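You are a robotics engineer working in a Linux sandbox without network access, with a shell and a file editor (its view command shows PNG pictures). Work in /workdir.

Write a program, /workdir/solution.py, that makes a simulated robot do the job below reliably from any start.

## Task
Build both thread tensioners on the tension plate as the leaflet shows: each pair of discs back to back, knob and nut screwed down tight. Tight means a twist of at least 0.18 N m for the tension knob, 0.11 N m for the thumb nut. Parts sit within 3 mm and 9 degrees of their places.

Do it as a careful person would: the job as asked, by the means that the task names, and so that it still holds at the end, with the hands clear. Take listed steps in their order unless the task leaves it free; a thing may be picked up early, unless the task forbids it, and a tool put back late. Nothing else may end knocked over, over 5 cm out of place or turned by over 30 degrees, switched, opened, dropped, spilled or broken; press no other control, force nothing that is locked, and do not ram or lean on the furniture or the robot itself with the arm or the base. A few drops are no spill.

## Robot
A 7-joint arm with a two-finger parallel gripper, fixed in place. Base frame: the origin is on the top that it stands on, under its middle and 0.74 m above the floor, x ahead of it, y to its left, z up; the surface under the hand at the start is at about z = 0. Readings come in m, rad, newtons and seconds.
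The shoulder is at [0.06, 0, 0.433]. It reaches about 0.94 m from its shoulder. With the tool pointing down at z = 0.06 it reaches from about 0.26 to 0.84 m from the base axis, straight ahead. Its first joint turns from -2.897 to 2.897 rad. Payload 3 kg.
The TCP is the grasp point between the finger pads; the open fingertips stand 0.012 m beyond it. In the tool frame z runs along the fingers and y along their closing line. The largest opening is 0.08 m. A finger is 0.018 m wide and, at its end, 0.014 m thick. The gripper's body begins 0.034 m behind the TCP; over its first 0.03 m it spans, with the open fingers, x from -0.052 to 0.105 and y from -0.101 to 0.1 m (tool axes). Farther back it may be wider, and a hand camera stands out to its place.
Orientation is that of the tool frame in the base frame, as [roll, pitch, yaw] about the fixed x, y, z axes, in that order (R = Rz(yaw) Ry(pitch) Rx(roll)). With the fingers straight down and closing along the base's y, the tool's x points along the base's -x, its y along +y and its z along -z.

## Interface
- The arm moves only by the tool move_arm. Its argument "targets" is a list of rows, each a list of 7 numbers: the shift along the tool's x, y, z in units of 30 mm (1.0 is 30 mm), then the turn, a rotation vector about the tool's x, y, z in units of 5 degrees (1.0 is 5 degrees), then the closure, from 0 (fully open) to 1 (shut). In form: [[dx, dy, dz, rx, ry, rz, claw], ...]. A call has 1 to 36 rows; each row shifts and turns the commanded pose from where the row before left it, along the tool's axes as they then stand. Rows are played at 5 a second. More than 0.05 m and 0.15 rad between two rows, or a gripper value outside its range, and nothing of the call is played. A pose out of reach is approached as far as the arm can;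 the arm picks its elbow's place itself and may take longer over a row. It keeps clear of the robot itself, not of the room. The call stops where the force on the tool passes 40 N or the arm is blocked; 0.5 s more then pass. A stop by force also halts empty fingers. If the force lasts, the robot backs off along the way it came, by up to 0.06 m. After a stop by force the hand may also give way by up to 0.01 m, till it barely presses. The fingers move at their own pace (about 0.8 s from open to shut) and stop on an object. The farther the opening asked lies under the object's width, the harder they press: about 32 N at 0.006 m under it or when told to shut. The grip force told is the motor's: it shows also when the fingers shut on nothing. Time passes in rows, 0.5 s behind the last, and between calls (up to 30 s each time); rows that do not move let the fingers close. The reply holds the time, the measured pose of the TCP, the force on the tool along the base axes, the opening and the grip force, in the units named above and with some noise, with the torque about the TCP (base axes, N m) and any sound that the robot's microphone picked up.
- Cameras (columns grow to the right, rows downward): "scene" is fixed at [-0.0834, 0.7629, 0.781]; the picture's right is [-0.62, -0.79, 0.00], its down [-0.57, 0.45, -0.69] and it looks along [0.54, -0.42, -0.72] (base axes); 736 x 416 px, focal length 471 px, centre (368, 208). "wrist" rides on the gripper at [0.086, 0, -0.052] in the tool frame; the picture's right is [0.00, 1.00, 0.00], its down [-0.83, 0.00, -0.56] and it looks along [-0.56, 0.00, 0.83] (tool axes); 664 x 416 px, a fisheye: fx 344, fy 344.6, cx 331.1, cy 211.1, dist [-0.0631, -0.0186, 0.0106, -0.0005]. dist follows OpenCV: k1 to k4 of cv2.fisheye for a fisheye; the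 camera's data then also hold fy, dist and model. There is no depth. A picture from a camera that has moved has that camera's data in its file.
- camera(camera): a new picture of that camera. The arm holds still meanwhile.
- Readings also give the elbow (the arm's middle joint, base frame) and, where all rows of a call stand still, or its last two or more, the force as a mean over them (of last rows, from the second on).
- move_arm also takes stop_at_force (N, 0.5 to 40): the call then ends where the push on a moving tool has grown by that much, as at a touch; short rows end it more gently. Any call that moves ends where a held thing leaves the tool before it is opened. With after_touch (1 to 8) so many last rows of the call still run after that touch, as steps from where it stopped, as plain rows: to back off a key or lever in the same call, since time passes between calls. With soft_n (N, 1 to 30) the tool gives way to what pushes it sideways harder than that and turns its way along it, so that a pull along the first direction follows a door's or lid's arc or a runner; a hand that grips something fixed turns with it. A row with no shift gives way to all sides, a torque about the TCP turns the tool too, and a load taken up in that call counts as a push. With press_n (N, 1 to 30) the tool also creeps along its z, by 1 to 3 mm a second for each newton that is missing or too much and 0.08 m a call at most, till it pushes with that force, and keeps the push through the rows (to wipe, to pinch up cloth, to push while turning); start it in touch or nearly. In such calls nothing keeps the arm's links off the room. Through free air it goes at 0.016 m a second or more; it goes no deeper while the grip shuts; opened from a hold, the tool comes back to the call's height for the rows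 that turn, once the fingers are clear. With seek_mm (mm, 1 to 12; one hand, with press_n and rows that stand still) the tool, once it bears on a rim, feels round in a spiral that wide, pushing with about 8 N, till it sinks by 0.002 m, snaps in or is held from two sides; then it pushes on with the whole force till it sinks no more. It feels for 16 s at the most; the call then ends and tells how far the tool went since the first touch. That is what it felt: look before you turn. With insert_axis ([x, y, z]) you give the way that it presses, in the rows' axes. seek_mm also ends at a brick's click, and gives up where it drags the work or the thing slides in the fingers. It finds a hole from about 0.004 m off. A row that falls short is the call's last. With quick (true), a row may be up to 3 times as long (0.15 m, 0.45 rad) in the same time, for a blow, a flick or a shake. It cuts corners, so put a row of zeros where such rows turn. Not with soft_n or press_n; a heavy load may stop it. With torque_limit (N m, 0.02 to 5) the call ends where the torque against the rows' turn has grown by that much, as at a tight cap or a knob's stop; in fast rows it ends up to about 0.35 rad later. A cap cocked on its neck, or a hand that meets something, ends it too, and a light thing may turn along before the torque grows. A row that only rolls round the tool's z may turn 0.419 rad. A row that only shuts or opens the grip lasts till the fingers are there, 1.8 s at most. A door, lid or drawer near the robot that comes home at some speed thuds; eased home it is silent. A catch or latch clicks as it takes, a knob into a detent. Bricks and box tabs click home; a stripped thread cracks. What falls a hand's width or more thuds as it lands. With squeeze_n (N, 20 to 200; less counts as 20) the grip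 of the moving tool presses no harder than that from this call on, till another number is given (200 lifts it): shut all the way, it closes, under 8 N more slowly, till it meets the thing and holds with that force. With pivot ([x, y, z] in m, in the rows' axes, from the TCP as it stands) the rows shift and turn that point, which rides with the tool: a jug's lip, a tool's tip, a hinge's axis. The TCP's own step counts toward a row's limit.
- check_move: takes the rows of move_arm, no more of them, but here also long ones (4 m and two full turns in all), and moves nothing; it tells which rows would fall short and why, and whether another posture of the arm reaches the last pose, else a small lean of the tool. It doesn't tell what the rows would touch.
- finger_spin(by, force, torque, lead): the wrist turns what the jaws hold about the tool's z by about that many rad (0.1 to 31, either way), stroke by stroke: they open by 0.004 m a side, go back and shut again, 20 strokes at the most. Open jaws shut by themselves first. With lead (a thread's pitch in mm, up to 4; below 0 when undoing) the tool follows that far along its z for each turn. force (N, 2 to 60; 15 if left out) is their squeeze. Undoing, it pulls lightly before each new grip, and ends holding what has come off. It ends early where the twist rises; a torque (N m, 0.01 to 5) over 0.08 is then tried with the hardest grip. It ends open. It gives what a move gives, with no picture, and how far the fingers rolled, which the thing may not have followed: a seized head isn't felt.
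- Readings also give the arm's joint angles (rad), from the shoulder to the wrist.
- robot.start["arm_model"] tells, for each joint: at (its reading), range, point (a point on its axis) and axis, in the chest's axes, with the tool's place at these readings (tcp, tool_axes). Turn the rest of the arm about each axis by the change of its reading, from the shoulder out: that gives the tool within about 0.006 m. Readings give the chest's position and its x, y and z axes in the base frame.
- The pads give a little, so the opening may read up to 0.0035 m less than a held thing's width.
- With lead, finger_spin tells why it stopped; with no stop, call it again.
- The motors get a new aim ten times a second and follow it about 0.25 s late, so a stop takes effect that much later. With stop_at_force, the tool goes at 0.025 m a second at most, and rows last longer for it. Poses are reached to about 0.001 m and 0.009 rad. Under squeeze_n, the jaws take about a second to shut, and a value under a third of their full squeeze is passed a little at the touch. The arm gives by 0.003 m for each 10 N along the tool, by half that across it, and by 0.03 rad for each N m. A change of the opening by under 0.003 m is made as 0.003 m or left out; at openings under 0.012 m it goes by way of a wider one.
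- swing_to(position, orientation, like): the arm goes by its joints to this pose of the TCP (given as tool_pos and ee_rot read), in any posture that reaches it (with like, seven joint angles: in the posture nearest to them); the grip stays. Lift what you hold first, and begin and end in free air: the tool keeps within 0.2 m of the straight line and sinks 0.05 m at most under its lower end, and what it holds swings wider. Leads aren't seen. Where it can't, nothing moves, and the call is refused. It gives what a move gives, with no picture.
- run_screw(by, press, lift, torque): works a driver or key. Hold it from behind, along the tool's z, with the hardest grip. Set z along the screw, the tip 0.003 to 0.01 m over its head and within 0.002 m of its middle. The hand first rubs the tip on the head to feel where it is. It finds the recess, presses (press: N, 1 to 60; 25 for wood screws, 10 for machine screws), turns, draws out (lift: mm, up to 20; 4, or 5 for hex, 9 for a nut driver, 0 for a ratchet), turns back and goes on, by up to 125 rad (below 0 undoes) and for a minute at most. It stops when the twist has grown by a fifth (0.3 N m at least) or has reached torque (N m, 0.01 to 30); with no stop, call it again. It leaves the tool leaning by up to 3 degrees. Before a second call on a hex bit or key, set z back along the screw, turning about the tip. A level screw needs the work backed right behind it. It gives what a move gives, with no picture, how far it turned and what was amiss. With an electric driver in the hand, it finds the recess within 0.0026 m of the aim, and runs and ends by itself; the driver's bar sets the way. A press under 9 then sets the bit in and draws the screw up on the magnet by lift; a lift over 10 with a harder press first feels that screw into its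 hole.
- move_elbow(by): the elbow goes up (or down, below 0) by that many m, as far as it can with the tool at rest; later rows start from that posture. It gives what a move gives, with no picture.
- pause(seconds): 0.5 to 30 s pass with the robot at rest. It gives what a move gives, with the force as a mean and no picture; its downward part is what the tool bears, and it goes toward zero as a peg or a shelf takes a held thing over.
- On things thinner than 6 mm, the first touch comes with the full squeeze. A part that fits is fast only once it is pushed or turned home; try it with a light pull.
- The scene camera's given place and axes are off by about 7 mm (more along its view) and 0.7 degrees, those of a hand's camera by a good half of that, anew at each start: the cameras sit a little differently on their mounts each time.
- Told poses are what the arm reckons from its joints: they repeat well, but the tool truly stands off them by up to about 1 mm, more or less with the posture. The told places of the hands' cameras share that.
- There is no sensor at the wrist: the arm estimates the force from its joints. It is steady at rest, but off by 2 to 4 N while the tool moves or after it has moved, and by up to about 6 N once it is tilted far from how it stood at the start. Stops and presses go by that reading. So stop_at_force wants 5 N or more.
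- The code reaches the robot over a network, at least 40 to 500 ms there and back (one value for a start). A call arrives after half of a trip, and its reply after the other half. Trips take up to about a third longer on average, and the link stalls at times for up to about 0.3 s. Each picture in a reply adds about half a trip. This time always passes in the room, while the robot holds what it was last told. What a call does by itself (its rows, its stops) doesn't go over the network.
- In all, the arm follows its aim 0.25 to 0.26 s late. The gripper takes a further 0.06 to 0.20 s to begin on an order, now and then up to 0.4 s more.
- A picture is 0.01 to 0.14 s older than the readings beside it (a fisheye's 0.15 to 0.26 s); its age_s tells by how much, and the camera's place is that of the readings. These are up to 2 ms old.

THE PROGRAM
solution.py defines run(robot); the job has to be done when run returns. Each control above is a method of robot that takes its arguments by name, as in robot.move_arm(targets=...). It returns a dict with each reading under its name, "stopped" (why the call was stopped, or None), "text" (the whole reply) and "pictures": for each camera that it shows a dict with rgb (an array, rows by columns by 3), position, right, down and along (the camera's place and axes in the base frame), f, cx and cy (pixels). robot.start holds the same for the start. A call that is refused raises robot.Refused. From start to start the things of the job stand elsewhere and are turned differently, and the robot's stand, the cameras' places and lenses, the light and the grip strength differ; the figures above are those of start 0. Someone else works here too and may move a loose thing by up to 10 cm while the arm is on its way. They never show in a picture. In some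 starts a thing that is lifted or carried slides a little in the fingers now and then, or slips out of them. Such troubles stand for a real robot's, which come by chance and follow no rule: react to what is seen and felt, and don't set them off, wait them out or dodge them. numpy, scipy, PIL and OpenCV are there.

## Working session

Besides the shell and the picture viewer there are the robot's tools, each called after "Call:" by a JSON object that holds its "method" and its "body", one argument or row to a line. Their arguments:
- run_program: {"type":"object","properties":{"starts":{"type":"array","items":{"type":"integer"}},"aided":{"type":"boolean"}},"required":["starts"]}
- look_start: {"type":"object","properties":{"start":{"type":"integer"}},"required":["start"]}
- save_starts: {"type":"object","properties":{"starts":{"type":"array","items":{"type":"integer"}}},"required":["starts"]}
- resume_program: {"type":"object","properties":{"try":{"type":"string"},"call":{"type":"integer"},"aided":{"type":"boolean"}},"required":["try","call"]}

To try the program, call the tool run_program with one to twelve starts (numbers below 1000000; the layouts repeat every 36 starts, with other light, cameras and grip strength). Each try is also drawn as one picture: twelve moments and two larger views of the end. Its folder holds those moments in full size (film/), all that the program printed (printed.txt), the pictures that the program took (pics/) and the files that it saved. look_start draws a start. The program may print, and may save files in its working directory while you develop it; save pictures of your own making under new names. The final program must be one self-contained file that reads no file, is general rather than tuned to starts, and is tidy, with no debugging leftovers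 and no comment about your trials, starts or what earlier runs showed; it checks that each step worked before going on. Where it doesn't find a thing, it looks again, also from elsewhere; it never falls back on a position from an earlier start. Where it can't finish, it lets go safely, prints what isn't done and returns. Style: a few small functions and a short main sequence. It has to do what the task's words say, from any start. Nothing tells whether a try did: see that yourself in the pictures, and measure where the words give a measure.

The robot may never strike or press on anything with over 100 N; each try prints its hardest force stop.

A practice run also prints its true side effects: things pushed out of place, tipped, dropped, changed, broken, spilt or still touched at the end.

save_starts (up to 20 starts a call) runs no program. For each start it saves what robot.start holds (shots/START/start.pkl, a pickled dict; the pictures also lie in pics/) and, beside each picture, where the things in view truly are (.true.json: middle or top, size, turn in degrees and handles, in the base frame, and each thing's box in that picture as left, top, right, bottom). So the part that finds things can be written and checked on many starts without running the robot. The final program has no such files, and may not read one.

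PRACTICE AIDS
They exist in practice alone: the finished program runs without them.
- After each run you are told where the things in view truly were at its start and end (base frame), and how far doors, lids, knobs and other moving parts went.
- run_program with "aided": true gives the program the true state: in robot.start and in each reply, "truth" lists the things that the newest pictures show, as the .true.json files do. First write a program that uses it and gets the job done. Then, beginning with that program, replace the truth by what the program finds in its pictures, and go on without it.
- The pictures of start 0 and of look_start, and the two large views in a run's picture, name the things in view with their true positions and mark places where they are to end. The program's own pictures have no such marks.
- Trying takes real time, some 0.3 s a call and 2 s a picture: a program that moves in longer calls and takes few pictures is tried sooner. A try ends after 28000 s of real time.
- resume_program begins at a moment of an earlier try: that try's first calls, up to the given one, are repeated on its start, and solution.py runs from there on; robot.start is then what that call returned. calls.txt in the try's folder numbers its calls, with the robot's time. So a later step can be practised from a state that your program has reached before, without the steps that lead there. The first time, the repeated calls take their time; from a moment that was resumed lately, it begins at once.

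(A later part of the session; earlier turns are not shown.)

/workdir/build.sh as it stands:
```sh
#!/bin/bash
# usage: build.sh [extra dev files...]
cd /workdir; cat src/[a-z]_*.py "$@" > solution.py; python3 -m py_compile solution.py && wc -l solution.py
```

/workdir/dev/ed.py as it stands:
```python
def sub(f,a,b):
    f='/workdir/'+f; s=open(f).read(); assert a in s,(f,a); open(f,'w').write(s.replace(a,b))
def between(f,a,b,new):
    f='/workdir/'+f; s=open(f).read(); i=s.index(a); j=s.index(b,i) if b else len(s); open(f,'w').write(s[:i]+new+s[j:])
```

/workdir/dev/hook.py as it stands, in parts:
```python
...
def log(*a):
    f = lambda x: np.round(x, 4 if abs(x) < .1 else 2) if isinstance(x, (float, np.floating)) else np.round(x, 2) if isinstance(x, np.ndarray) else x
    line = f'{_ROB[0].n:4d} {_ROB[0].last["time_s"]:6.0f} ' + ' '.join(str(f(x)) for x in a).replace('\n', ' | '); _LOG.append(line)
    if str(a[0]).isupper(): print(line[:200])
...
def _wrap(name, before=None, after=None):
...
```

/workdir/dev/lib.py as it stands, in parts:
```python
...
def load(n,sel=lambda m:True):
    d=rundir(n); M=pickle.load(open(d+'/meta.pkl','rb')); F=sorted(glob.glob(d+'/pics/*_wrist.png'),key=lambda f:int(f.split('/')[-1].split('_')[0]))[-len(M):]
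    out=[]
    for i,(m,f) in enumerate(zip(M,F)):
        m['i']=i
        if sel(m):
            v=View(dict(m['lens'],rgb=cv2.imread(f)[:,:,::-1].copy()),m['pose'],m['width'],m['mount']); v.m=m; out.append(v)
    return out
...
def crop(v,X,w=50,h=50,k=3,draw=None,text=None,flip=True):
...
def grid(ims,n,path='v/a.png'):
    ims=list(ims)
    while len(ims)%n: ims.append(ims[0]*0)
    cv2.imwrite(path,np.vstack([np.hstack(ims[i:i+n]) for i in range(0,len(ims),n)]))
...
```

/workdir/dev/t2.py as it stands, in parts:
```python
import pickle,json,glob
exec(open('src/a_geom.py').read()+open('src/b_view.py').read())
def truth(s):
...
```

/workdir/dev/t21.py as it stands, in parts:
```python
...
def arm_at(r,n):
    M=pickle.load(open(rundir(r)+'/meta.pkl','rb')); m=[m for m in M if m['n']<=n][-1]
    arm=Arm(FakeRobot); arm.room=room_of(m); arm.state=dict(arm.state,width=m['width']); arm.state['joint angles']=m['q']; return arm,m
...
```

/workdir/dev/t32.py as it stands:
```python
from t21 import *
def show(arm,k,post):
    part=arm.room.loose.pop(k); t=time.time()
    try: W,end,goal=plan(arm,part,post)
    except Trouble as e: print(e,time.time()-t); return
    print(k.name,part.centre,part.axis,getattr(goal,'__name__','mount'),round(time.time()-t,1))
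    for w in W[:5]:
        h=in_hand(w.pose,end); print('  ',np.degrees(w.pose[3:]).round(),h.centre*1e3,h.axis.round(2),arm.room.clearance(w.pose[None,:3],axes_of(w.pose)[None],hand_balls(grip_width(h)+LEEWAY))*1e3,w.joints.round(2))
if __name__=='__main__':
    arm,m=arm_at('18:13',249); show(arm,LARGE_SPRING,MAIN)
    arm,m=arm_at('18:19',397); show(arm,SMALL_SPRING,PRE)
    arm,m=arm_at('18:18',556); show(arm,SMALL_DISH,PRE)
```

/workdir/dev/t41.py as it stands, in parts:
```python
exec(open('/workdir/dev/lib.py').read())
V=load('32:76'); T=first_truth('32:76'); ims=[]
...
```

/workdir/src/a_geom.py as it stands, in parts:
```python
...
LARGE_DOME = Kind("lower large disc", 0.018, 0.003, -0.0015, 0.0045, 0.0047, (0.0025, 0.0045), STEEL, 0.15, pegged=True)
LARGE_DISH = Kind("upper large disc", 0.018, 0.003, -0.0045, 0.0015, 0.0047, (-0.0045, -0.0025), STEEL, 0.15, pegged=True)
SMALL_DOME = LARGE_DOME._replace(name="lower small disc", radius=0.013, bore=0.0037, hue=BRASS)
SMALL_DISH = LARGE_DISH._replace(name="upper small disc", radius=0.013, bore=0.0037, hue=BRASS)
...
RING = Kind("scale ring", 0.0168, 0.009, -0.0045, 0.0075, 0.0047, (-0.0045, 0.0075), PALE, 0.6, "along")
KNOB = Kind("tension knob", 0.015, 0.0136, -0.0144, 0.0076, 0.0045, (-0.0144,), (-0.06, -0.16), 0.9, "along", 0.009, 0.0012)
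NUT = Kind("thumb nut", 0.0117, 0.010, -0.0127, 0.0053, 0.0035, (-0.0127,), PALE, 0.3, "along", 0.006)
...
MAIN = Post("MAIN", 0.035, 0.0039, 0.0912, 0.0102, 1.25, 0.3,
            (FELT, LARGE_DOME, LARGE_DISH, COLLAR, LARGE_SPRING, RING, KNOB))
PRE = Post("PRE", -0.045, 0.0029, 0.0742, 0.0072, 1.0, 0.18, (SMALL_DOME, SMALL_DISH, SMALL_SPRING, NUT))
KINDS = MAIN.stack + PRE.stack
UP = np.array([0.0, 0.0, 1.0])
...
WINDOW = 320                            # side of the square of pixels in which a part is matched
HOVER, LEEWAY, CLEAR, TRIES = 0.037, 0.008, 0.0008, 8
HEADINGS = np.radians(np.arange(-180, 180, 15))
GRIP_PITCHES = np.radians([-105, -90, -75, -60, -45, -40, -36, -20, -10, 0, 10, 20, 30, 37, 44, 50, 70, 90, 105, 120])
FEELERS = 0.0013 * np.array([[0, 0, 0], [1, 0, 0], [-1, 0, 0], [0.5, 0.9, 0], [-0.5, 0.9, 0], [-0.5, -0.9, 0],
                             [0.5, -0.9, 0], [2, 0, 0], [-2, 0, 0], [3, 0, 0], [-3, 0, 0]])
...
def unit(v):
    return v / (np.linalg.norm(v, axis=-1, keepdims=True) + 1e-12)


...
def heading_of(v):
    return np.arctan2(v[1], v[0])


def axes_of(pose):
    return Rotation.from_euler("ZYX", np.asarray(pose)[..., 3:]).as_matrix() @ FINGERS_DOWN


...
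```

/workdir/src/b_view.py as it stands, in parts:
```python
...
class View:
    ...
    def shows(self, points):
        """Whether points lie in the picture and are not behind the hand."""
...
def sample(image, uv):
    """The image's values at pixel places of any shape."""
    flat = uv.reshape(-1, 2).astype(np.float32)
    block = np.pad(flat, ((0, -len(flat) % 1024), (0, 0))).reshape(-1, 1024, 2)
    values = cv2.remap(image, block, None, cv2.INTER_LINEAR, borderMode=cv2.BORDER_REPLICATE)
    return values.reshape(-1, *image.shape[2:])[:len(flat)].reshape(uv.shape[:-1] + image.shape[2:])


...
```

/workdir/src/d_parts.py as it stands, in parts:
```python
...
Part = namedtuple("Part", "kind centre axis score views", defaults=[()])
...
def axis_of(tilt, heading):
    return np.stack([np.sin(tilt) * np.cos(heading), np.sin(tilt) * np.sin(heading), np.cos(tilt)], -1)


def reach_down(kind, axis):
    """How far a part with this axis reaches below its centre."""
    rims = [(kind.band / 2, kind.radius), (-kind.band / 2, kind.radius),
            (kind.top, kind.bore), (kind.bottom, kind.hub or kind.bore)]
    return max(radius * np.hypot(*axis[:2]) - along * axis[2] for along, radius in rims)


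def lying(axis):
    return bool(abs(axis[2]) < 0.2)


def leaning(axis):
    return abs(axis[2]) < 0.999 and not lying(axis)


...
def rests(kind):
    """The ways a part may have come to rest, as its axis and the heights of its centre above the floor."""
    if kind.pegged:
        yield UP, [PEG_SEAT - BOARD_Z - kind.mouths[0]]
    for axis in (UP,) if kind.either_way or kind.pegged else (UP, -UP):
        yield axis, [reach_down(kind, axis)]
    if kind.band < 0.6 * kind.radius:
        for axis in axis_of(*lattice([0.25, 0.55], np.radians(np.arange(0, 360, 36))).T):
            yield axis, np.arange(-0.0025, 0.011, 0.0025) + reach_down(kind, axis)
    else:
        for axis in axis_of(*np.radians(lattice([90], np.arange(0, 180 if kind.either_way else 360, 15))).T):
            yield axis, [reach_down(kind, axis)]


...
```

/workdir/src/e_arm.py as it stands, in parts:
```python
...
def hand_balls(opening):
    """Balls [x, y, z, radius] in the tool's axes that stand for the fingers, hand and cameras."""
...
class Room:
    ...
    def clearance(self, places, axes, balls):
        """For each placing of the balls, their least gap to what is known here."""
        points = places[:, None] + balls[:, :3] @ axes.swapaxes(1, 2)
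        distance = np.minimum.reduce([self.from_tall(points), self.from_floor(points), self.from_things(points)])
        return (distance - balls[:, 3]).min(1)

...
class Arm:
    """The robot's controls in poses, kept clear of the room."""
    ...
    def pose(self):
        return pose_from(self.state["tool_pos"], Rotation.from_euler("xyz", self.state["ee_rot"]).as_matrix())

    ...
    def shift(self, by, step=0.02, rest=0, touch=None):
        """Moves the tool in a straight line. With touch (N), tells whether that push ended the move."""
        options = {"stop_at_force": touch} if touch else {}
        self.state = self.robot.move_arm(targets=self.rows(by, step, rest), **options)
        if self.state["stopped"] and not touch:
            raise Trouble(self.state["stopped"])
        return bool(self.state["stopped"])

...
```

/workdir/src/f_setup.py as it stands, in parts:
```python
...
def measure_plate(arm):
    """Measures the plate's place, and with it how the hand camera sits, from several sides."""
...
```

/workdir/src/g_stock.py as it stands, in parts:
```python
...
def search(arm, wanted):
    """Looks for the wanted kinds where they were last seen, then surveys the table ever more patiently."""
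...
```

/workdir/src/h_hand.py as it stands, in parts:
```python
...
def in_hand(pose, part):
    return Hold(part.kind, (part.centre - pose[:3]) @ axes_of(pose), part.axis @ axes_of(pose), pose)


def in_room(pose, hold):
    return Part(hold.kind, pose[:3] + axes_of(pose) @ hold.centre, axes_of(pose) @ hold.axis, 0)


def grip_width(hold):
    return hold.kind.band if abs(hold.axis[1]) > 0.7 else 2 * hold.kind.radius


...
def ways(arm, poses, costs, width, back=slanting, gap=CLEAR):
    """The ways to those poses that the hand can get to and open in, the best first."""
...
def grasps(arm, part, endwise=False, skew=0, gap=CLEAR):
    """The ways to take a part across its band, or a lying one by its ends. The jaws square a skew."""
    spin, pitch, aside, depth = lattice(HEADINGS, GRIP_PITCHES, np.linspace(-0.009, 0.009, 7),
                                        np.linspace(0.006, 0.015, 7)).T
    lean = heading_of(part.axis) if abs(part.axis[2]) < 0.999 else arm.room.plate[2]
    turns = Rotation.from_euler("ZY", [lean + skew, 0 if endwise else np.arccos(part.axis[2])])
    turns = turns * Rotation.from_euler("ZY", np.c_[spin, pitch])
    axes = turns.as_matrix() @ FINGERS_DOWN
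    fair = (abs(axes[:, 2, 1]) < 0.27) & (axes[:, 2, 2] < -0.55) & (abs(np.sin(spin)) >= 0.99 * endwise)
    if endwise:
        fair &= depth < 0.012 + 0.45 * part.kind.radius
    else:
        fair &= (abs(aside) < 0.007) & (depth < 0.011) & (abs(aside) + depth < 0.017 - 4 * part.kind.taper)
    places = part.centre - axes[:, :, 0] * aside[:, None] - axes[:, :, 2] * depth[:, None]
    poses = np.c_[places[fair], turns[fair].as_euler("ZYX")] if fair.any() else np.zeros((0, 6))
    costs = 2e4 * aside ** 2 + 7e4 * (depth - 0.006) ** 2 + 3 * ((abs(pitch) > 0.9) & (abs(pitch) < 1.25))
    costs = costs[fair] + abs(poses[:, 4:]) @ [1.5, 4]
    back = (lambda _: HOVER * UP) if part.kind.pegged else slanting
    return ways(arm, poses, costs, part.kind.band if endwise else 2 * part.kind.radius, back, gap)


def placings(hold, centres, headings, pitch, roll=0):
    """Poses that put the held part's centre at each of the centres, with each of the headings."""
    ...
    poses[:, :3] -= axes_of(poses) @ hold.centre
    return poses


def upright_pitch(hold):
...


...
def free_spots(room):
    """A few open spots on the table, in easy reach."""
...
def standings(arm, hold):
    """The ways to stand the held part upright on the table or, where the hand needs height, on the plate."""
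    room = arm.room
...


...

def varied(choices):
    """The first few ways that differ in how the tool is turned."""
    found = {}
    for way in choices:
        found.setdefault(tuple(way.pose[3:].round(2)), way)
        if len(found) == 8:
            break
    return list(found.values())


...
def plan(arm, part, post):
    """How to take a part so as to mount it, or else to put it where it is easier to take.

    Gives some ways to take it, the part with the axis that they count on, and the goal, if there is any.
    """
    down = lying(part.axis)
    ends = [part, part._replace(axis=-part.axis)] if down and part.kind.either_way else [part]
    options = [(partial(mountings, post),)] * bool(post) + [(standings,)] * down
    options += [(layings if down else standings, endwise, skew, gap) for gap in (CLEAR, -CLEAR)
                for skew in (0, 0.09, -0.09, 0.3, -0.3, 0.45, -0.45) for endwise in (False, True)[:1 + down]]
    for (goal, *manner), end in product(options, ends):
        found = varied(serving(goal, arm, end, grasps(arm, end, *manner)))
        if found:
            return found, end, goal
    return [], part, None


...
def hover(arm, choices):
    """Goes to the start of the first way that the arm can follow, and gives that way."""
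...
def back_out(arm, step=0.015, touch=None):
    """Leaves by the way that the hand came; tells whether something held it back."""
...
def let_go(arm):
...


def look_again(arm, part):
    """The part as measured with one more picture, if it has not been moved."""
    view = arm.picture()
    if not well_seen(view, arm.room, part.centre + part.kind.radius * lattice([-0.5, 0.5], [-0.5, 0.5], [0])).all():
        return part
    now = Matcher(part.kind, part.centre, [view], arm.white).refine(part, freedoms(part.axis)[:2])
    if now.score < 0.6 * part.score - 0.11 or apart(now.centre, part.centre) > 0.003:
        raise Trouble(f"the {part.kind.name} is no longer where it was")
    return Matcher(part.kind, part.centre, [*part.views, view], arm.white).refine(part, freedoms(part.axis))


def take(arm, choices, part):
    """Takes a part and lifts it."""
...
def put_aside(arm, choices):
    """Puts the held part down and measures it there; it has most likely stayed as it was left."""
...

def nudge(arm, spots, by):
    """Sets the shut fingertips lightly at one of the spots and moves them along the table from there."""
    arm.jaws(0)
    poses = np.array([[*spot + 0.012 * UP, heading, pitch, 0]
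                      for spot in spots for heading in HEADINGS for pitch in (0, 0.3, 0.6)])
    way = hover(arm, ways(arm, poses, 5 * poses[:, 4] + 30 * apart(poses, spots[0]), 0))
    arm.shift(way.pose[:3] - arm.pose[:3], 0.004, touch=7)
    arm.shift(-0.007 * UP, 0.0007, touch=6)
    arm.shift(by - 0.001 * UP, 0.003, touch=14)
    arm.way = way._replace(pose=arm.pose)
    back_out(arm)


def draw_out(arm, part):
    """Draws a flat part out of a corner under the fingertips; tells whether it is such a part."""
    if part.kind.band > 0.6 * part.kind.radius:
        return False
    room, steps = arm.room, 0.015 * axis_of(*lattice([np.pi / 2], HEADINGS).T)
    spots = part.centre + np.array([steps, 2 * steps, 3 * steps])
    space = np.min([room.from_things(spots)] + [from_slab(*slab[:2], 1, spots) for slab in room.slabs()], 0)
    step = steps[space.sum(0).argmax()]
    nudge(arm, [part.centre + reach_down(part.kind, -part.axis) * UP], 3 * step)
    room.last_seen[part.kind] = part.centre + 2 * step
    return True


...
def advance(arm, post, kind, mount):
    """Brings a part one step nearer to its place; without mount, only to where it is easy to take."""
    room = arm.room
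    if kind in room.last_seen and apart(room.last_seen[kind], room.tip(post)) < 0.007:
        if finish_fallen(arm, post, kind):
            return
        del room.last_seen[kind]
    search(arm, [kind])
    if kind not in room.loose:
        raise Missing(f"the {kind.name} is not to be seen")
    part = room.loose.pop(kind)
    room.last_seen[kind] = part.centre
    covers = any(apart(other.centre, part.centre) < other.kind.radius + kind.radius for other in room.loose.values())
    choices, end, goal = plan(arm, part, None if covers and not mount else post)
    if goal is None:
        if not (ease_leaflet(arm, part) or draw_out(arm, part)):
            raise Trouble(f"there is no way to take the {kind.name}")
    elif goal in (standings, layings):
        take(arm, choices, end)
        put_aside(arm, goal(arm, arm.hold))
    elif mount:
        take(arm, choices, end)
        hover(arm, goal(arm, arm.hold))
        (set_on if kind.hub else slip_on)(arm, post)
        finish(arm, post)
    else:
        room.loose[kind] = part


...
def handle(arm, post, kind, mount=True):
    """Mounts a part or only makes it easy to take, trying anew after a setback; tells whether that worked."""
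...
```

View /workdir/v/a.png

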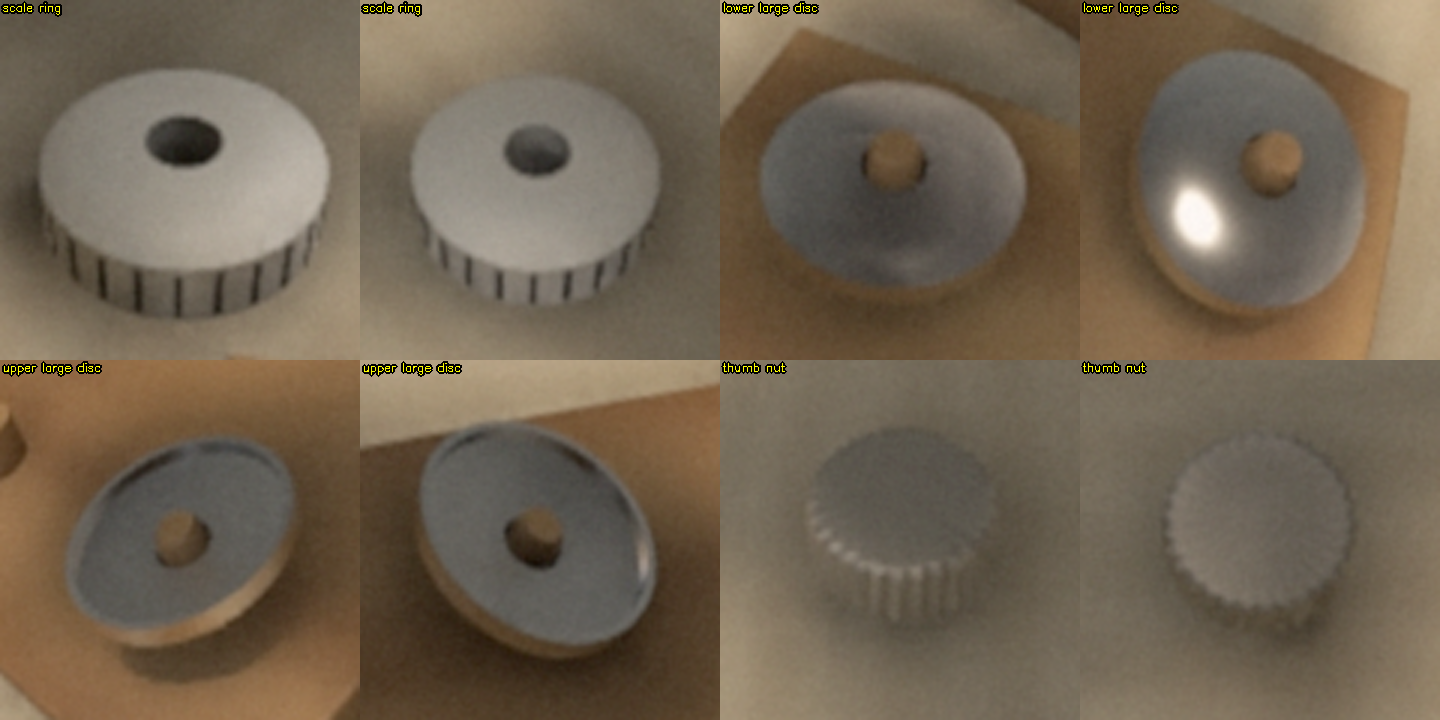

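```bash
cd /workdir; cat > /tmp/e.py <<'EOF'
import sys; sys.path.insert(0,'/workdir/dev')
from ed import *
sub('src/d_parts.py','''def leaning(axis):''','''def upside_down(axis):
    return bool(axis[2] < -0.5)


def leaning(axis):''')
sub('src/d_parts.py','''def lying(axis):''','''def flat(kind):
    return kind.band < 0.6 * kind.radius


def lying(axis):''')
sub('src/b_view.py','''    flat = uv.reshape(-1, 2).astype(np.float32)
    block = np.pad(flat, ((0, -len(flat) % 1024), (0, 0))).reshape(-1, 1024, 2)''','''    places = uv.reshape(-1, 2).astype(np.float32)
    block = np.pad(places, ((0, -len(places) % 1024), (0, 0))).reshape(-1, 1024, 2)''')
sub('src/b_view.py','[:len(flat)]','[:len(places)]')
sub('src/d_parts.py','(UP,) if kind.either_way or kind.pegged else','(UP,) if kind.either_way else')
sub('src/d_parts.py','    if kind.band < 0.6 * kind.radius:\n        for axis','    if flat(kind):\n        for axis')
sub('src/h_hand.py','    if part.kind.band > 0.6 * part.kind.radius:','    if not flat(part.kind):')
sub('src/h_hand.py','''    lean = heading_of(part.axis) if abs(part.axis[2]) < 0.999 else arm.room.plate[2]
    turns = Rotation.from_euler("ZY", [lean + skew, 0 if endwise else np.arccos(part.axis[2])])
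''','''    axis = -part.axis if upside_down(part.axis) else part.axis
    lean = heading_of(axis) if axis[2] < 0.999 else arm.room.plate[2]
    turns = Rotation.from_euler("ZY", [lean + skew, 0 if endwise else np.arccos(axis[2])])
''')
sub('src/h_hand.py','''def varied(choices):''','''def tippings(arm, hold):
    """The ways to set a part that was taken upside down nearly on its side, and to leave low over the table."""
    centres = free_spots(arm.room) + (reach_down(hold.kind, -axis_of(TIPPING, 0)) + 0.001) * UP
    pitch = upright_pitch(hold._replace(axis=-hold.axis))
    poses = placings(hold, centres, HEADINGS, pitch - np.copysign(TIPPING, pitch))
    return ways(arm, poses, np.zeros(len(poses)), grip_width(hold),
                lambda pose: 0.022 * UP - 0.12 * unit(axes_of(pose)[:, 2] * [1, 1, 0]))


def varied(choices):''')
sub('src/a_geom.py','HOVER, LEEWAY, CLEAR, TRIES = 0.037, 0.008, 0.0008, 8','HOVER, LEEWAY, CLEAR, TIPPING, TRIES = 0.037, 0.008, 0.0008, 1.33, 10')
between('src/h_hand.py','    down = lying(part.axis)\n','    for (goal, *manner), end in','''    down, over = lying(part.axis), upside_down(part.axis)
    ends = [part, part._replace(axis=-part.axis)] if down and part.kind.either_way else [part]
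    if over:
        options = [(tippings, False, 0, gap) for gap in (CLEAR, -1.5 * CLEAR)]
    else:
        options = [(partial(mountings, post),)] * bool(post) + [(standings,)] * down
    options += [(layings if down or over else standings, endwise, skew, gap) for gap in (CLEAR, -CLEAR)
                for skew in (0, 0.09, -0.09, 0.3, -0.3, 0.45, -0.45) for endwise in (False, True)[:1 + down]]
''')
sub('src/h_hand.py','''def nudge(arm, spots, by):''','''def tip_over(arm, choices):
    """Lets the held part go on its side. A flat one is let go on the move, so that it trips over its rim."""
    way, kind = hover(arm, choices), arm.hold.kind
    arm.shift(-way.back, 0.004, touch=9)
    if flat(kind):
        arm.room.last_seen[kind] = way.pose[:3] + 0.4 * way.back * [1, 1, -1]
        arm.opening, arm.hold = grip_width(arm.hold) + 2 * LEEWAY, None
        back_out(arm, 0.045)
    else:
        let_go(arm)


def nudge(arm, spots, by):''')
sub('src/h_hand.py','''    elif goal in (standings, layings):
        take(arm, choices, end)
        put_aside(arm, goal(arm, arm.hold))''','''    elif goal in (standings, layings, tippings):
        take(arm, choices, end)
        (tip_over if goal is tippings else put_aside)(arm, goal(arm, arm.hold))''')
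EOF
python3 /tmp/e.py; cat > dev/t42.py <<'EOF'
from t32 import *
import lib
arm,m=arm_at('32:76',200)
spot=free_spots(arm.room)[0]; print(spot)
for T in (1.25,1.3,1.35,1.4):
  lib.TIPPING=T; print('=====',T)
  for k in (KNOB,NUT,RING,LARGE_DOME,LARGE_DISH,SMALL_DOME,SMALL_DISH):
    arm.room.loose.pop(k,None)
    part=Part(k,spot+reach_down(k,-UP)*UP,-UP,.6); t=time.time()
    W,end,goal=plan(arm,part,MAIN if k in MAIN.stack else PRE)
    s=f'{k.name:18s} {getattr(goal,"__name__",None)} {time.time()-t:.0f}s '
    if goal is tippings:
        w=W[0]; h=in_hand(w.pose,end); g=next(tippings(arm,h)); cl=lambda p:float(arm.room.clearance(p[None,:3],axes_of(p)[None],hand_balls(grip_width(h)+LEEWAY))[0]*1e3)
        s+=f'{np.degrees(w.pose[4]):.0f} -> {np.degrees(g.pose[4]):.0f} {(h.centre*1e3).round(1)} gaps {cl(w.pose):.1f} {cl(g.pose):.1f} axis {in_room(g.pose,h).axis.round(2)} back {unit(g.back).round(2)}'
    print(s)
EOF
export OMP_NUM_THREADS=1; timeout 500 python3 dev/t42.py
```

```text
[0.2249 0.415  0.    ]
===== 1.25
tension knob       tippings 2s -20 -> 52 [ 3. -0.  9.] gaps 2.7 6.0 axis [ 0.47 -0.82 -0.32] back [-0.49  0.85  0.18]
thumb nut          tippings 2s -20 -> 52 [ 3.  -0.  10.5] gaps 1.8 3.2 axis [ 0.47 -0.82 -0.32] back [-0.49  0.85  0.18]
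scale ring         tippings 3s -20 -> 52 [ 3. -0.  9.] gaps 2.6 6.9 axis [ 0.47 -0.82 -0.32] back [-0.49  0.85  0.18]
lower large disc   tippings 2s -20 -> 52 [ 6.   0.  10.5] gaps 2.0 5.7 axis [ 0.47 -0.82 -0.32] back [-0.49  0.85  0.18]
upper large disc   tippings 2s -20 -> 52 [ 6.   0.  10.5] gaps -1.0 5.7 axis [ 0.47 -0.82 -0.32] back [-0.49  0.85  0.18]
lower small disc   tippings 2s -20 -> 52 [ 6.   0.  10.5] gaps 2.0 1.0 axis [ 0.47 -0.82 -0.32] back [-0.49  0.85  0.18]
upper small disc   tippings 2s -20 -> 52 [ 6.   0.  10.5] gaps -1.0 1.0 axis [ 0.47 -0.82 -0.32] back [-0.49  0.85  0.18]
===== 1.3
tension knob       tippings 2s -20 -> 54 [ 3. -0.  9.] gaps 2.7 3.7 axis [ 0.68 -0.68 -0.27] back [-0.7   0.7   0.18]
thumb nut          tippings 2s -20 -> 54 [ 3.  -0.  10.5] gaps 1.8 0.9 axis [ 0.68 -0.68 -0.27] back [-0.7   0.7   0.18]
scale ring         tippings 3s -20 -> 54 [ 3. -0.  9.] gaps 2.6 4.8 axis [ 0.68 -0.68 -0.27] back [-0.7   0.7   0.18]
lower large disc   tippings 2s -20 -> 54 [ 6.   0.  10.5] gaps 2.0 3.6 axis [ 0.68 -0.68 -0.27] back [-0.7   0.7   0.18]
upper large disc   tippings 2s -20 -> 54 [ 6.   0.  10.5] gaps -1.0 3.6 axis [ 0.68 -0.68 -0.27] back [-0.7   0.7   0.18]
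lower small disc   tippings 2s -20 -> 54 [ 3.  -0.  10.5] gaps 1.0 1.2 axis [ 0.68 -0.68 -0.27] back [-0.7   0.7   0.18]
upper small disc   None 16s 
===== 1.35
tension knob       tippings 3s 50 -> -27 [-6. -0.  6.] gaps 1.3 4.8 axis [-0.94 -0.25 -0.22] back [0.95 0.25 0.18]
thumb nut          tippings 3s 50 -> -27 [-6.   0.  10.5] gaps 1.9 5.2 axis [-0.85 -0.49 -0.22] back [0.85 0.49 0.18]
scale ring         tippings 3s -20 -> 57 [-0.  0.  9.] gaps 1.5 0.9 axis [ 0.69 -0.69 -0.22] back [-0.7   0.7   0.18]
lower large disc   tippings 2s 50 -> -27 [-6.   0.  10.5] gaps 1.1 10.6 axis [-0.85 -0.49 -0.22] back [0.85 0.49 0.18]
upper large disc   None 17s 
lower small disc   tippings 2s 50 -> -27 [-6.   0.  10.5] gaps 1.1 5.7 axis [-0.85 -0.49 -0.22] back [0.85 0.49 0.18]
upper small disc   None 17s 
===== 1.4
tension knob       tippings 3s 50 -> -30 [-3.  0.  9.] gaps 0.9 2.8 axis [-0.85 -0.49 -0.17] back [0.85 0.49 0.18]
thumb nut          layings 10s 
scale ring         tippings 5s 50 -> -30 [-6.  -0.   7.5] gaps 2.2 1.4 axis [-0.85 -0.49 -0.17] back [0.85 0.49 0.18]
lower large disc   tippings 2s 50 -> -30 [-6.   0.  10.5] gaps 1.1 4.7 axis [-0.85 -0.49 -0.17] back [0.85 0.49 0.18]
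upper large disc   None 17s 
lower small disc   layings 8s 
upper small disc   None 17s 
```

```bash
cd /workdir; cat > /tmp/e.py <<'EOF'
import sys; sys.path.insert(0,'/workdir/dev')
from ed import *
between('src/h_hand.py','def tippings(arm, hold):','def varied','''def tippings(arm, hold):
    """The ways to set a part that was taken upside down nearly on its side, and to leave low over the table."""
    pitch = upright_pitch(hold._replace(axis=-hold.axis))
    for turn in TIPPING_TURNS:
        centres = free_spots(arm.room) + (reach_down(hold.kind, -axis_of(turn, 0)) + 0.001) * UP
        poses = placings(hold, centres, HEADINGS, pitch - np.copysign(turn, pitch))
        yield from ways(arm, poses, np.zeros(len(poses)), grip_width(hold),
                        lambda pose: 0.022 * UP - 0.12 * unit(axes_of(pose)[:, 2] * [1, 1, 0]))


''')
sub('src/a_geom.py','HOVER, LEEWAY, CLEAR, TIPPING, TRIES = 0.037, 0.008, 0.0008, 1.33, 10','HOVER, LEEWAY, CLEAR, TRIES = 0.037, 0.008, 0.0008, 10')
sub('src/a_geom.py','FEELERS = ','TIPPING_TURNS = np.radians([80, 77, 74, 71])\nFEELERS = ')
EOF
python3 /tmp/e.py; cat > dev/flip.py <<'EOF'

_wrap('tip_over', lambda arm, c: log('TIP', arm.hold.kind.name, arm.hold.pose[4]), lambda out, arm, c: log('tipped', arm.pose))
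def _state(arm, k):
    p = arm.room.loose.get(k); log('STATE', k.name, p and p.centre * 1e3, p and p.axis, p and p.score)
def _find(arm, k):
    search(arm, [k]); _state(arm, k); return arm.room.loose[k]
def _right(arm, post, k):
    for _ in range(4):
        if _find(arm, k).axis[2] > .9: return
        handle(arm, post, k, mount=False)
def _run(robot):
    arm = Arm(robot); room = arm.room
    arm.shift(max(0.38 - arm.pose[2], 0) * UP); measure_plate(arm); search(arm, KINDS)
    which = int(np.argmin([abs(room.plate[:2] - p).sum() for p in ([.502, .24], [.431, .099], [.502, .099], [.425, .315])]))
    log('WHICH', which)
    if which < 2:
        post, dome, dish = ((MAIN, LARGE_DOME, LARGE_DISH), (PRE, SMALL_DOME, SMALL_DISH))[which]
        c, e, g = plan(arm, room.loose.pop(dome), None); take(arm, c, e); put_aside(arm, standings(arm, arm.hold))
        for a, b in ((dome, dish), (dish, dome)):
            room.last_seen[b] = room.loose.pop(a).centre; room.loose[a] = room.loose.pop(b)._replace(kind=a)
            _right(arm, post, b)
    for post, k in ([], [], [(MAIN, KNOB), (MAIN, RING)], [(PRE, NUT), (MAIN, RING)])[which]:
        room.loose[k] = room.loose[k]._replace(axis=-UP); handle(arm, post, k, mount=False)
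        p = _find(arm, k)
        if lying(p.axis):
            del room.loose[k]; c, e, g = plan(arm, p._replace(axis=-p.axis), None); log('G', g)
            _la = look_again; globals()['look_again'] = lambda arm, part: part
            take(arm, c, e); globals()['look_again'] = _la
            way = hover(arm, standings(arm, arm.hold)); arm.shift(-way.back, .003, touch=7); let_go(arm)
        _right(arm, post, k)
EOF
./build.sh dev/hook.py dev/flip.py
```

```text
1717 solution.py
```

Call:
{"method": "run_program", "body": {
  "starts": [214,215,219,201],
  "aided": true
}}

```text
start 214: the program crashed; ended at 395 s after 207 calls; force stops 0; side effects: none; picture: runs/036_start214/film.png
truly, at the start (base frame, m): felt washer middle [0.305, -0.006, 0.021], turned -135.0 degrees; large tension disc middle [0.402, 0.091, 0.017], turned -135.0 degrees; large tension disc middle [0.609, 0.407, 0.021], turned -138.0 degrees; pressure collar middle [0.304, 0.092, 0.023], turned -135.0 degrees; large coil spring middle [0.609, 0.319, 0.008], turned 60.0 degrees; scale ring middle [0.335, 0.202, 0.006], turned 80.0 degrees; small tension disc middle [0.707, 0.4, 0.017], turned -138.0 degrees; small tension disc middle [0.353, 0.141, 0.021], turned -135.0 degrees; small coil spring middle [0.599, 0.511, 0.012], turned 91.0 degrees; tension knob middle [0.204, 0.242, 0.011], turned 82.0 degrees; thumb nut middle [0.445, 0.4, 0.009], turned 14.0 degrees
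truly, at the end (base frame, m): large tension disc middle [0.402, 0.091, 0.017], turned -135.0 degrees; large tension disc middle [0.609, 0.407, 0.021], turned -138.0 degrees; pressure collar middle [0.304, 0.092, 0.023], turned -135.0 degrees; large coil spring middle [0.609, 0.319, 0.008], turned 60.0 degrees; scale ring middle [0.385, 0.264, 0.006], turned 66.0 degrees; small tension disc middle [0.707, 0.4, 0.017], turned -138.0 degrees; small tension disc middle [0.353, 0.141, 0.021], turned -135.0 degrees; small coil spring middle [0.599, 0.511, 0.012], turned 91.0 degrees; tension knob middle [0.204, 0.242, 0.011], turned 82.0 degrees; thumb nut middle [0.445, 0.4, 0.009], turned 14.0 degrees; peg board middle [0.329, 0.067, 0.012], turned -135.0 degrees; peg board middle [0.684, 0.427, 0.012], turned -138.0 degrees; leaflet middle [0.647, 0.011, 0.133], turned -155.0 degrees
 207    394 WHICH 0
cpu 149 wall 465 sim 394.1 calls 207 pics 62
Traceback (most recent call last):
  File "solution.py", line 1682, in run
    try: _run(spy)
         ~~~~^^^^^
  File "solution.py", line 1705, in _run
    c, e, g = plan(arm, room.loose.pop(dome), None); take(arm, c, e); put_aside(arm, standings(arm, arm.hold))
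                                                     ~~~~^^^^^^^^^^^
  File "solution.py", line 1630, in g
    try: out = f(*a, **k)
               ~^^^^^^^^^
  File "solution.py", line 1304, in take
    arm.jaws(grip_width(in_hand(choices[0].pose, part)) + LEEWAY)
                                ~~~~~~~^^^
IndexError: list index out of range

start 215: the program crashed; ended at 261 s after 152 calls; force stops 0; side effects: none; picture: runs/036_start215/film.png
truly, at the start (base frame, m): felt washer middle [0.255, -0.163, 0.021], turned -125.0 degrees; large tension disc middle [0.333, -0.049, 0.017], turned -125.0 degrees; large tension disc middle [0.568, 0.215, 0.021], turned -131.0 degrees; pressure collar middle [0.236, -0.066, 0.023], turned -125.0 degrees; large coil spring middle [0.633, 0.263, 0.015], turned -98.0 degrees; scale ring middle [0.284, 0.103, 0.006], turned -107.0 degrees; small tension disc middle [0.666, 0.222, 0.017], turned -131.0 degrees; small tension disc middle [0.276, -0.01, 0.021], turned -125.0 degrees; small coil spring middle [0.55, 0.358, 0.012], turned -28.0 degrees; tension knob middle [0.483, 0.046, 0.011], turned 128.0 degrees; thumb nut middle [0.398, 0.219, 0.009], turned -119.0 degrees; leaflet middle [0.675, -0.064, 0.133], turned -151.0 degrees; peg board middle [0.265, -0.086, 0.012], turned -125.0 degrees; peg board middle [0.639, 0.245, 0.012], turned -131.0 degrees
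truly, at the end (base frame, m): large tension disc middle [0.333, -0.049, 0.017], turned -125.0 degrees; large tension disc middle [0.568, 0.215, 0.021], turned -131.0 degrees; pressure collar middle [0.236, -0.066, 0.023], turned -125.0 degrees; large coil spring middle [0.633, 0.263, 0.015], turned -98.0 degrees; scale ring middle [0.284, 0.103, 0.006], turned -107.0 degrees; small tension disc middle [0.666, 0.222, 0.017], turned -131.0 degrees; small tension disc middle [0.276, -0.01, 0.021], turned -125.0 degrees; small coil spring middle [0.55, 0.358, 0.012], turned -28.0 degrees; tension knob middle [0.483, 0.046, 0.011], turned 128.0 degrees; thumb nut middle [0.398, 0.219, 0.009], turned -119.0 degrees; peg board middle [0.265, -0.086, 0.012], turned -125.0 degrees; peg board middle [0.639, 0.245, 0.012], turned -131.0 degrees; leaflet middle [0.675, -0.064, 0.133], turned -151.0 degrees
 152    261 WHICH 1
cpu 143 wall 369 sim 260.9 calls 152 pics 46
Traceback (most recent call last):
  File "solution.py", line 1682, in run
    try: _run(spy)
         ~~~~^^^^^
  File "solution.py", line 1705, in _run
    c, e, g = plan(arm, room.loose.pop(dome), None); take(arm, c, e); put_aside(arm, standings(arm, arm.hold))
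                                                     ~~~~^^^^^^^^^^^
  File "solution.py", line 1630, in g
    try: out = f(*a, **k)
               ~^^^^^^^^^
  File "solution.py", line 1304, in take
    arm.jaws(grip_width(in_hand(choices[0].pose, part)) + LEEWAY)
                                ~~~~~~~^^^
IndexError: list index out of range

start 219: the program crashed; ended at 285 s after 157 calls; force stops 0; side effects: none; picture: runs/036_start219/film.png
truly, at the start (base frame, m): felt washer middle [0.332, -0.166, 0.021], turned -133.0 degrees; large tension disc middle [0.425, -0.064, 0.017], turned -133.0 degrees; large tension disc middle [0.599, 0.282, 0.021], turned -101.0 degrees; pressure collar middle [0.327, -0.067, 0.023], turned -133.0 degrees; large coil spring middle [0.469, 0.248, 0.008], turned 114.0 degrees; scale ring middle [0.231, -0.206, 0.006], turned 77.0 degrees; small tension disc middle [0.681, 0.336, 0.017], turned -101.0 degrees; small tension disc middle [0.374, -0.017, 0.021], turned -133.0 degrees; small coil spring middle [0.692, 0.172, 0.012], turned 146.0 degrees; tension knob middle [0.341, 0.159, 0.011], turned -146.0 degrees; thumb nut middle [0.788, 0.256, 0.009], turned -1.0 degrees; peg board middle [0.647, 0.343, 0.012], turned -101.0 degrees
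truly, at the end (base frame, m): large tension disc middle [0.425, -0.064, 0.017], turned -133.0 degrees; large tension disc middle [0.599, 0.282, 0.021], turned -101.0 degrees; large coil spring middle [0.469, 0.248, 0.008], turned 114.0 degrees; small tension disc middle [0.681, 0.336, 0.017], turned -101.0 degrees; small coil spring middle [0.692, 0.172, 0.012], turned 146.0 degrees; tension knob middle [0.34, 0.222, 0.011], turned 16.0 degrees; thumb nut middle [0.788, 0.256, 0.009], turned -1.0 degrees; peg board middle [0.647, 0.343, 0.012], turned -101.0 degrees; peg board middle [0.353, -0.091, 0.012], turned -133.0 degrees
 122    208 WHICH 2
 132    228 TIP tension knob -0.35
 151    268 STATE tension knob [358.47 250.04  15.17] [ 0.06  1.   -0.05] 0.49
 151    268 G <function standings at 0x7f54243c2020>
cpu 46 wall 279 sim 284.8 calls 157 pics 43
Traceback (most recent call last):
  File "solution.py", line 1682, in run
    try: _run(spy)
         ~~~~^^^^^
  File "solution.py", line 1715, in _run
    take(arm, c, e); globals()['look_again'] = _la
    ~~~~^^^^^^^^^^^
  File "solution.py", line 1630, in g
    try: out = f(*a, **k)
               ~^^^^^^^^^
  File "solution.py", line 1313, in take
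    raise Trouble(f"the fingers met something at the {part.kind.name}")
<run_path>.Trouble: the fingers met something at the tension knob

start 201: the program crashed; ended at 744 s after 458 calls; force stops 0; side effects: none; picture: runs/036_start201/film.png
truly, at the start (base frame, m): felt washer middle [0.142, 0.387, 0.021], turned -175.0 degrees; large tension disc middle [0.279, 0.399, 0.017], turned -175.0 degrees; large tension disc middle [0.601, 0.309, 0.021], turned 179.0 degrees; pressure collar middle [0.204, 0.463, 0.023], turned -175.0 degrees; large coil spring middle [0.44, 0.227, 0.008], turned 45.0 degrees; scale ring middle [0.167, 0.188, 0.006], turned 171.0 degrees; small tension disc middle [0.669, 0.238, 0.017], turned 179.0 degrees; small tension disc middle [0.273, 0.469, 0.021], turned -175.0 degrees; small coil spring middle [0.658, 0.213, 0.013], turned -23.0 degrees; tension knob middle [0.345, 0.489, 0.011], turned -174.0 degrees; thumb nut middle [0.641, 0.428, 0.009], turned 20.0 degrees; leaflet middle [0.466, 0.037, 0.133], turned -164.0 degrees; peg board middle [0.669, 0.273, 0.012], turned 179.0 degrees
truly, at the end (base frame, m): felt washer middle [0.142, 0.387, 0.021], turned -175.0 degrees; large tension disc middle [0.279, 0.399, 0.017], turned -175.0 degrees; large tension disc middle [0.601, 0.309, 0.021], turned 179.0 degrees; pressure collar middle [0.204, 0.463, 0.023], turned -175.0 degrees; large coil spring middle [0.44, 0.227, 0.008], turned 45.0 degrees; scale ring middle [0.167, 0.188, 0.006], turned 171.0 degrees; small tension disc middle [0.669, 0.238, 0.017], turned 179.0 degrees; small tension disc middle [0.273, 0.469, 0.021], turned -175.0 degrees; small coil spring middle [0.658, 0.213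, 0.013], turned -23.0 degrees; tension knob middle [0.345, 0.489, 0.011], turned -174.0 degrees; thumb nut middle [0.481, 0.463, 0.011], turned 109.0 degrees; peg board middle [0.669, 0.273, 0.012], turned 179.0 degrees; leaflet middle [0.466, 0.037, 0.133], turned -164.0 degrees
 119    177 WHICH 3
 128    192 TIP thumb nut -0.35
 458    744 STATE thumb nut [641.18 174.4   11.63] [-0.96 -0.27  0.02] 0.34
 458    744 G None
cpu 187 wall 813 sim 744.1 calls 458 pics 137
Traceback (most recent call last):
  File "solution.py", line 1682, in run
    try: _run(spy)
         ~~~~^^^^^
  File "solution.py", line 1715, in _run
    take(arm, c, e); globals()['look_again'] = _la
    ~~~~^^^^^^^^^^^
  File "solution.py", line 1630, in g
    try: out = f(*a, **k)
               ~^^^^^^^^^
  File "solution.py", line 1304, in take
    arm.jaws(grip_width(in_hand(choices[0].pose, part)) + LEEWAY)
                                ~~~~~~~^^^
IndexError: list index out of range
```

```bash
cd /workdir; for s in 219 201; do awk '/WHICH/{p=1} p' runs/036_start$s/log.txt | awk '{$1=$1};1' | cut -c1-170 | head -24; echo; done; cat > dev/t43.py <<'EOF'
from lib import *
ims=[]
for r,name,n0 in (('36:219','tension knob',132),('36:201','thumb nut',128)):
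    V=load(r,lambda m:m['n']>n0); k=0
    for v in V:
        T=[t for t in v.m['truth'] if t['name']==name]
        if T and np.linalg.norm(v.place-T[0]['centre'])<.19 and v.shows(np.array(T[0]['centre'])) and k<8:
            t=T[0]; print(v.m['i'],v.m['t'],t['centre'],t['tilt'],t['yaw']); ims.append(crop(v,t['centre'],60,50,3,text=v.m['i'])); k+=1
grid(ims,4)
EOF
export OMP_NUM_THREADS=1; timeout 200 python3 dev/t43.py
```

```text
122 208 WHICH 2
122 208 advance tension knob False
122 208 plan tippings [340.15 159.36 14.43] [-0. -0. -1.]
128 221 again [0. 0. 0.] 0.54 0.54 unseen 38
132 228 hold [ 0.11 -0. 6.53] [ 0.35 -0. 0.94] 0.0292 33.0 [ 0.34 0.16 0.02 -2.62 -0.35 0. ]
132 228 TIP tension knob -0.35
138 247 tipped [ 0.36 0.37 0.04 1.57 0.94 -0. ]
151 268 inspect [0.361, 0.243, 0.01] tension knob 0.49 tilt 93 [39, 40, 41, 42] ('tension knob', [0.3, 0.7, 0.3], 96)
151 268 STATE tension knob [358.47 250.04 15.17] [ 0.06 1. -0.05] 0.49
151 268 plan standings [358.47 250.04 15.17] [-0.06 -1. 0.05]
151 268 G <function standings at 0x7f54243c2020>
157 285 touch <genexpr> [-1.5 0.24 7.05]

119 177 WHICH 3
119 177 advance thumb nut False
119 177 plan tippings [640.63 429.34 12.73] [-0. -0. -1.]
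124 186 again [0. 0. 0.] 0.49 0.49 unseen 37
128 192 hold [-0.15 0. 6.19] [ 0.34 -0. 0.94] 0.0234 45.7 [ 0.64 0.43 0.02 0.79 -0.35 0. ]
128 192 TIP thumb nut -0.35
134 207 tipped [0.39 0.55 0.04 2.36 0.94 0. ]
141 215 inspect [0.474, 0.466, 0.01] thumb nut 0.28 tilt 87 [38, 39] ('thumb nut', [2.8, 7.1, 0.5], 56)
141 215 overview
174 260 inspect [0.353, 0.467, 0.012] thumb nut 0.21 tilt 87 [49, 50] ('tension knob', [13.9, -7.3, 0.5], 0)
180 269 inspect [0.473, 0.449, 0.012] thumb nut 0.31 tilt 87 [51, 52] ('thumb nut', [-0.4, 0.4, 0.4], 56)
186 283 inspect [0.483, 0.461, 0.012] thumb nut 0.29 tilt 88 [51, 52, 53, 54] ('thumb nut', [-2.0, 0.4, 0.5], 56)
192 293 inspect [0.131, 0.451, 0.018] thumb nut 0.13 tilt 87 [55, 56] ('felt washer', [0.5, 60.0, -1.5], 0)
198 302 inspect [0.737, 0.228, 0.018] thumb nut 0.11 tilt 90 [57, 58] ('small tension disc', [75.1, -12.7, 2.7], 180)
204 311 inspect [0.305, 0.367, 0.012] thumb nut 0.18 tilt 92 [59, 60] ('large tension disc', [40.3, -45.0, -5.1], 180)
210 320 inspect [0.189, 0.175, 0.012] thumb nut 0.13 tilt 89 [61, 62] ('scale ring', [11.8, -25.3, 5.7], 0)
218 334 inspect [0.673, 0.216, 0.018] thumb nut 0.19 tilt 88 [63, 64] ('small coil spring', [5.1, 3.9, 6.5], 90)
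218 334 overview
251 385 inspect [0.483, 0.469, 0.012] thumb nut 0.28 tilt 90 [74, 75] ('thumb nut', [1.0, 3.6, 0.6], 56)
251 385 inspect [0.473, 0.451, 0.012] thumb nut 0.25 tilt 89 [74, 75] ('thumb nut', [-0.7, 1.0, 0.5], 56)
257 395 inspect [0.353, 0.467, 0.012] thumb nut 0.19 tilt 89 [76, 77] ('tension knob', [24.9, -8.9, 0.6], 0)
264 405 inspect [0.193, 0.185, 0.012] thumb nut 0.12 tilt 88 [78, 79] ('scale ring', [24.0, -6.5, 5.6], 0)
272 421 inspect [0.673, 0.216, 0.018] thumb nut 0.19 tilt 90 [80, 81] ('small coil spring', [8.6, -6.7, 6.7], 90)
279 434 inspect [0.125, 0.455, 0.018] thumb nut 0.12 tilt 92 [82, 83] ('pressure collar', [-65.7, -5.7, -3.2], 0)

39 252.4 [0.358, 0.246, 0.015] 96 -39.0
40 256.7 [0.358, 0.246, 0.015] 96 -39.0
41 261.1 [0.358, 0.246, 0.015] 96 -39.0
42 267.7 [0.358, 0.246, 0.015] 96 -39.0
38 211.3 [0.481, 0.463, 0.011] 56 109.0
39 215.1 [0.481, 0.463, 0.011] 56 109.0
51 264.9 [0.481, 0.463, 0.011] 56 109.0
52 268.7 [0.481, 0.463, 0.011] 56 109.0
53 276.5 [0.481, 0.463, 0.011] 56 109.0
54 282.8 [0.481, 0.463, 0.011] 56 109.0
74 381.2 [0.481, 0.463, 0.011] 56 109.0
75 385.4 [0.481, 0.463, 0.011] 56 109.0
```

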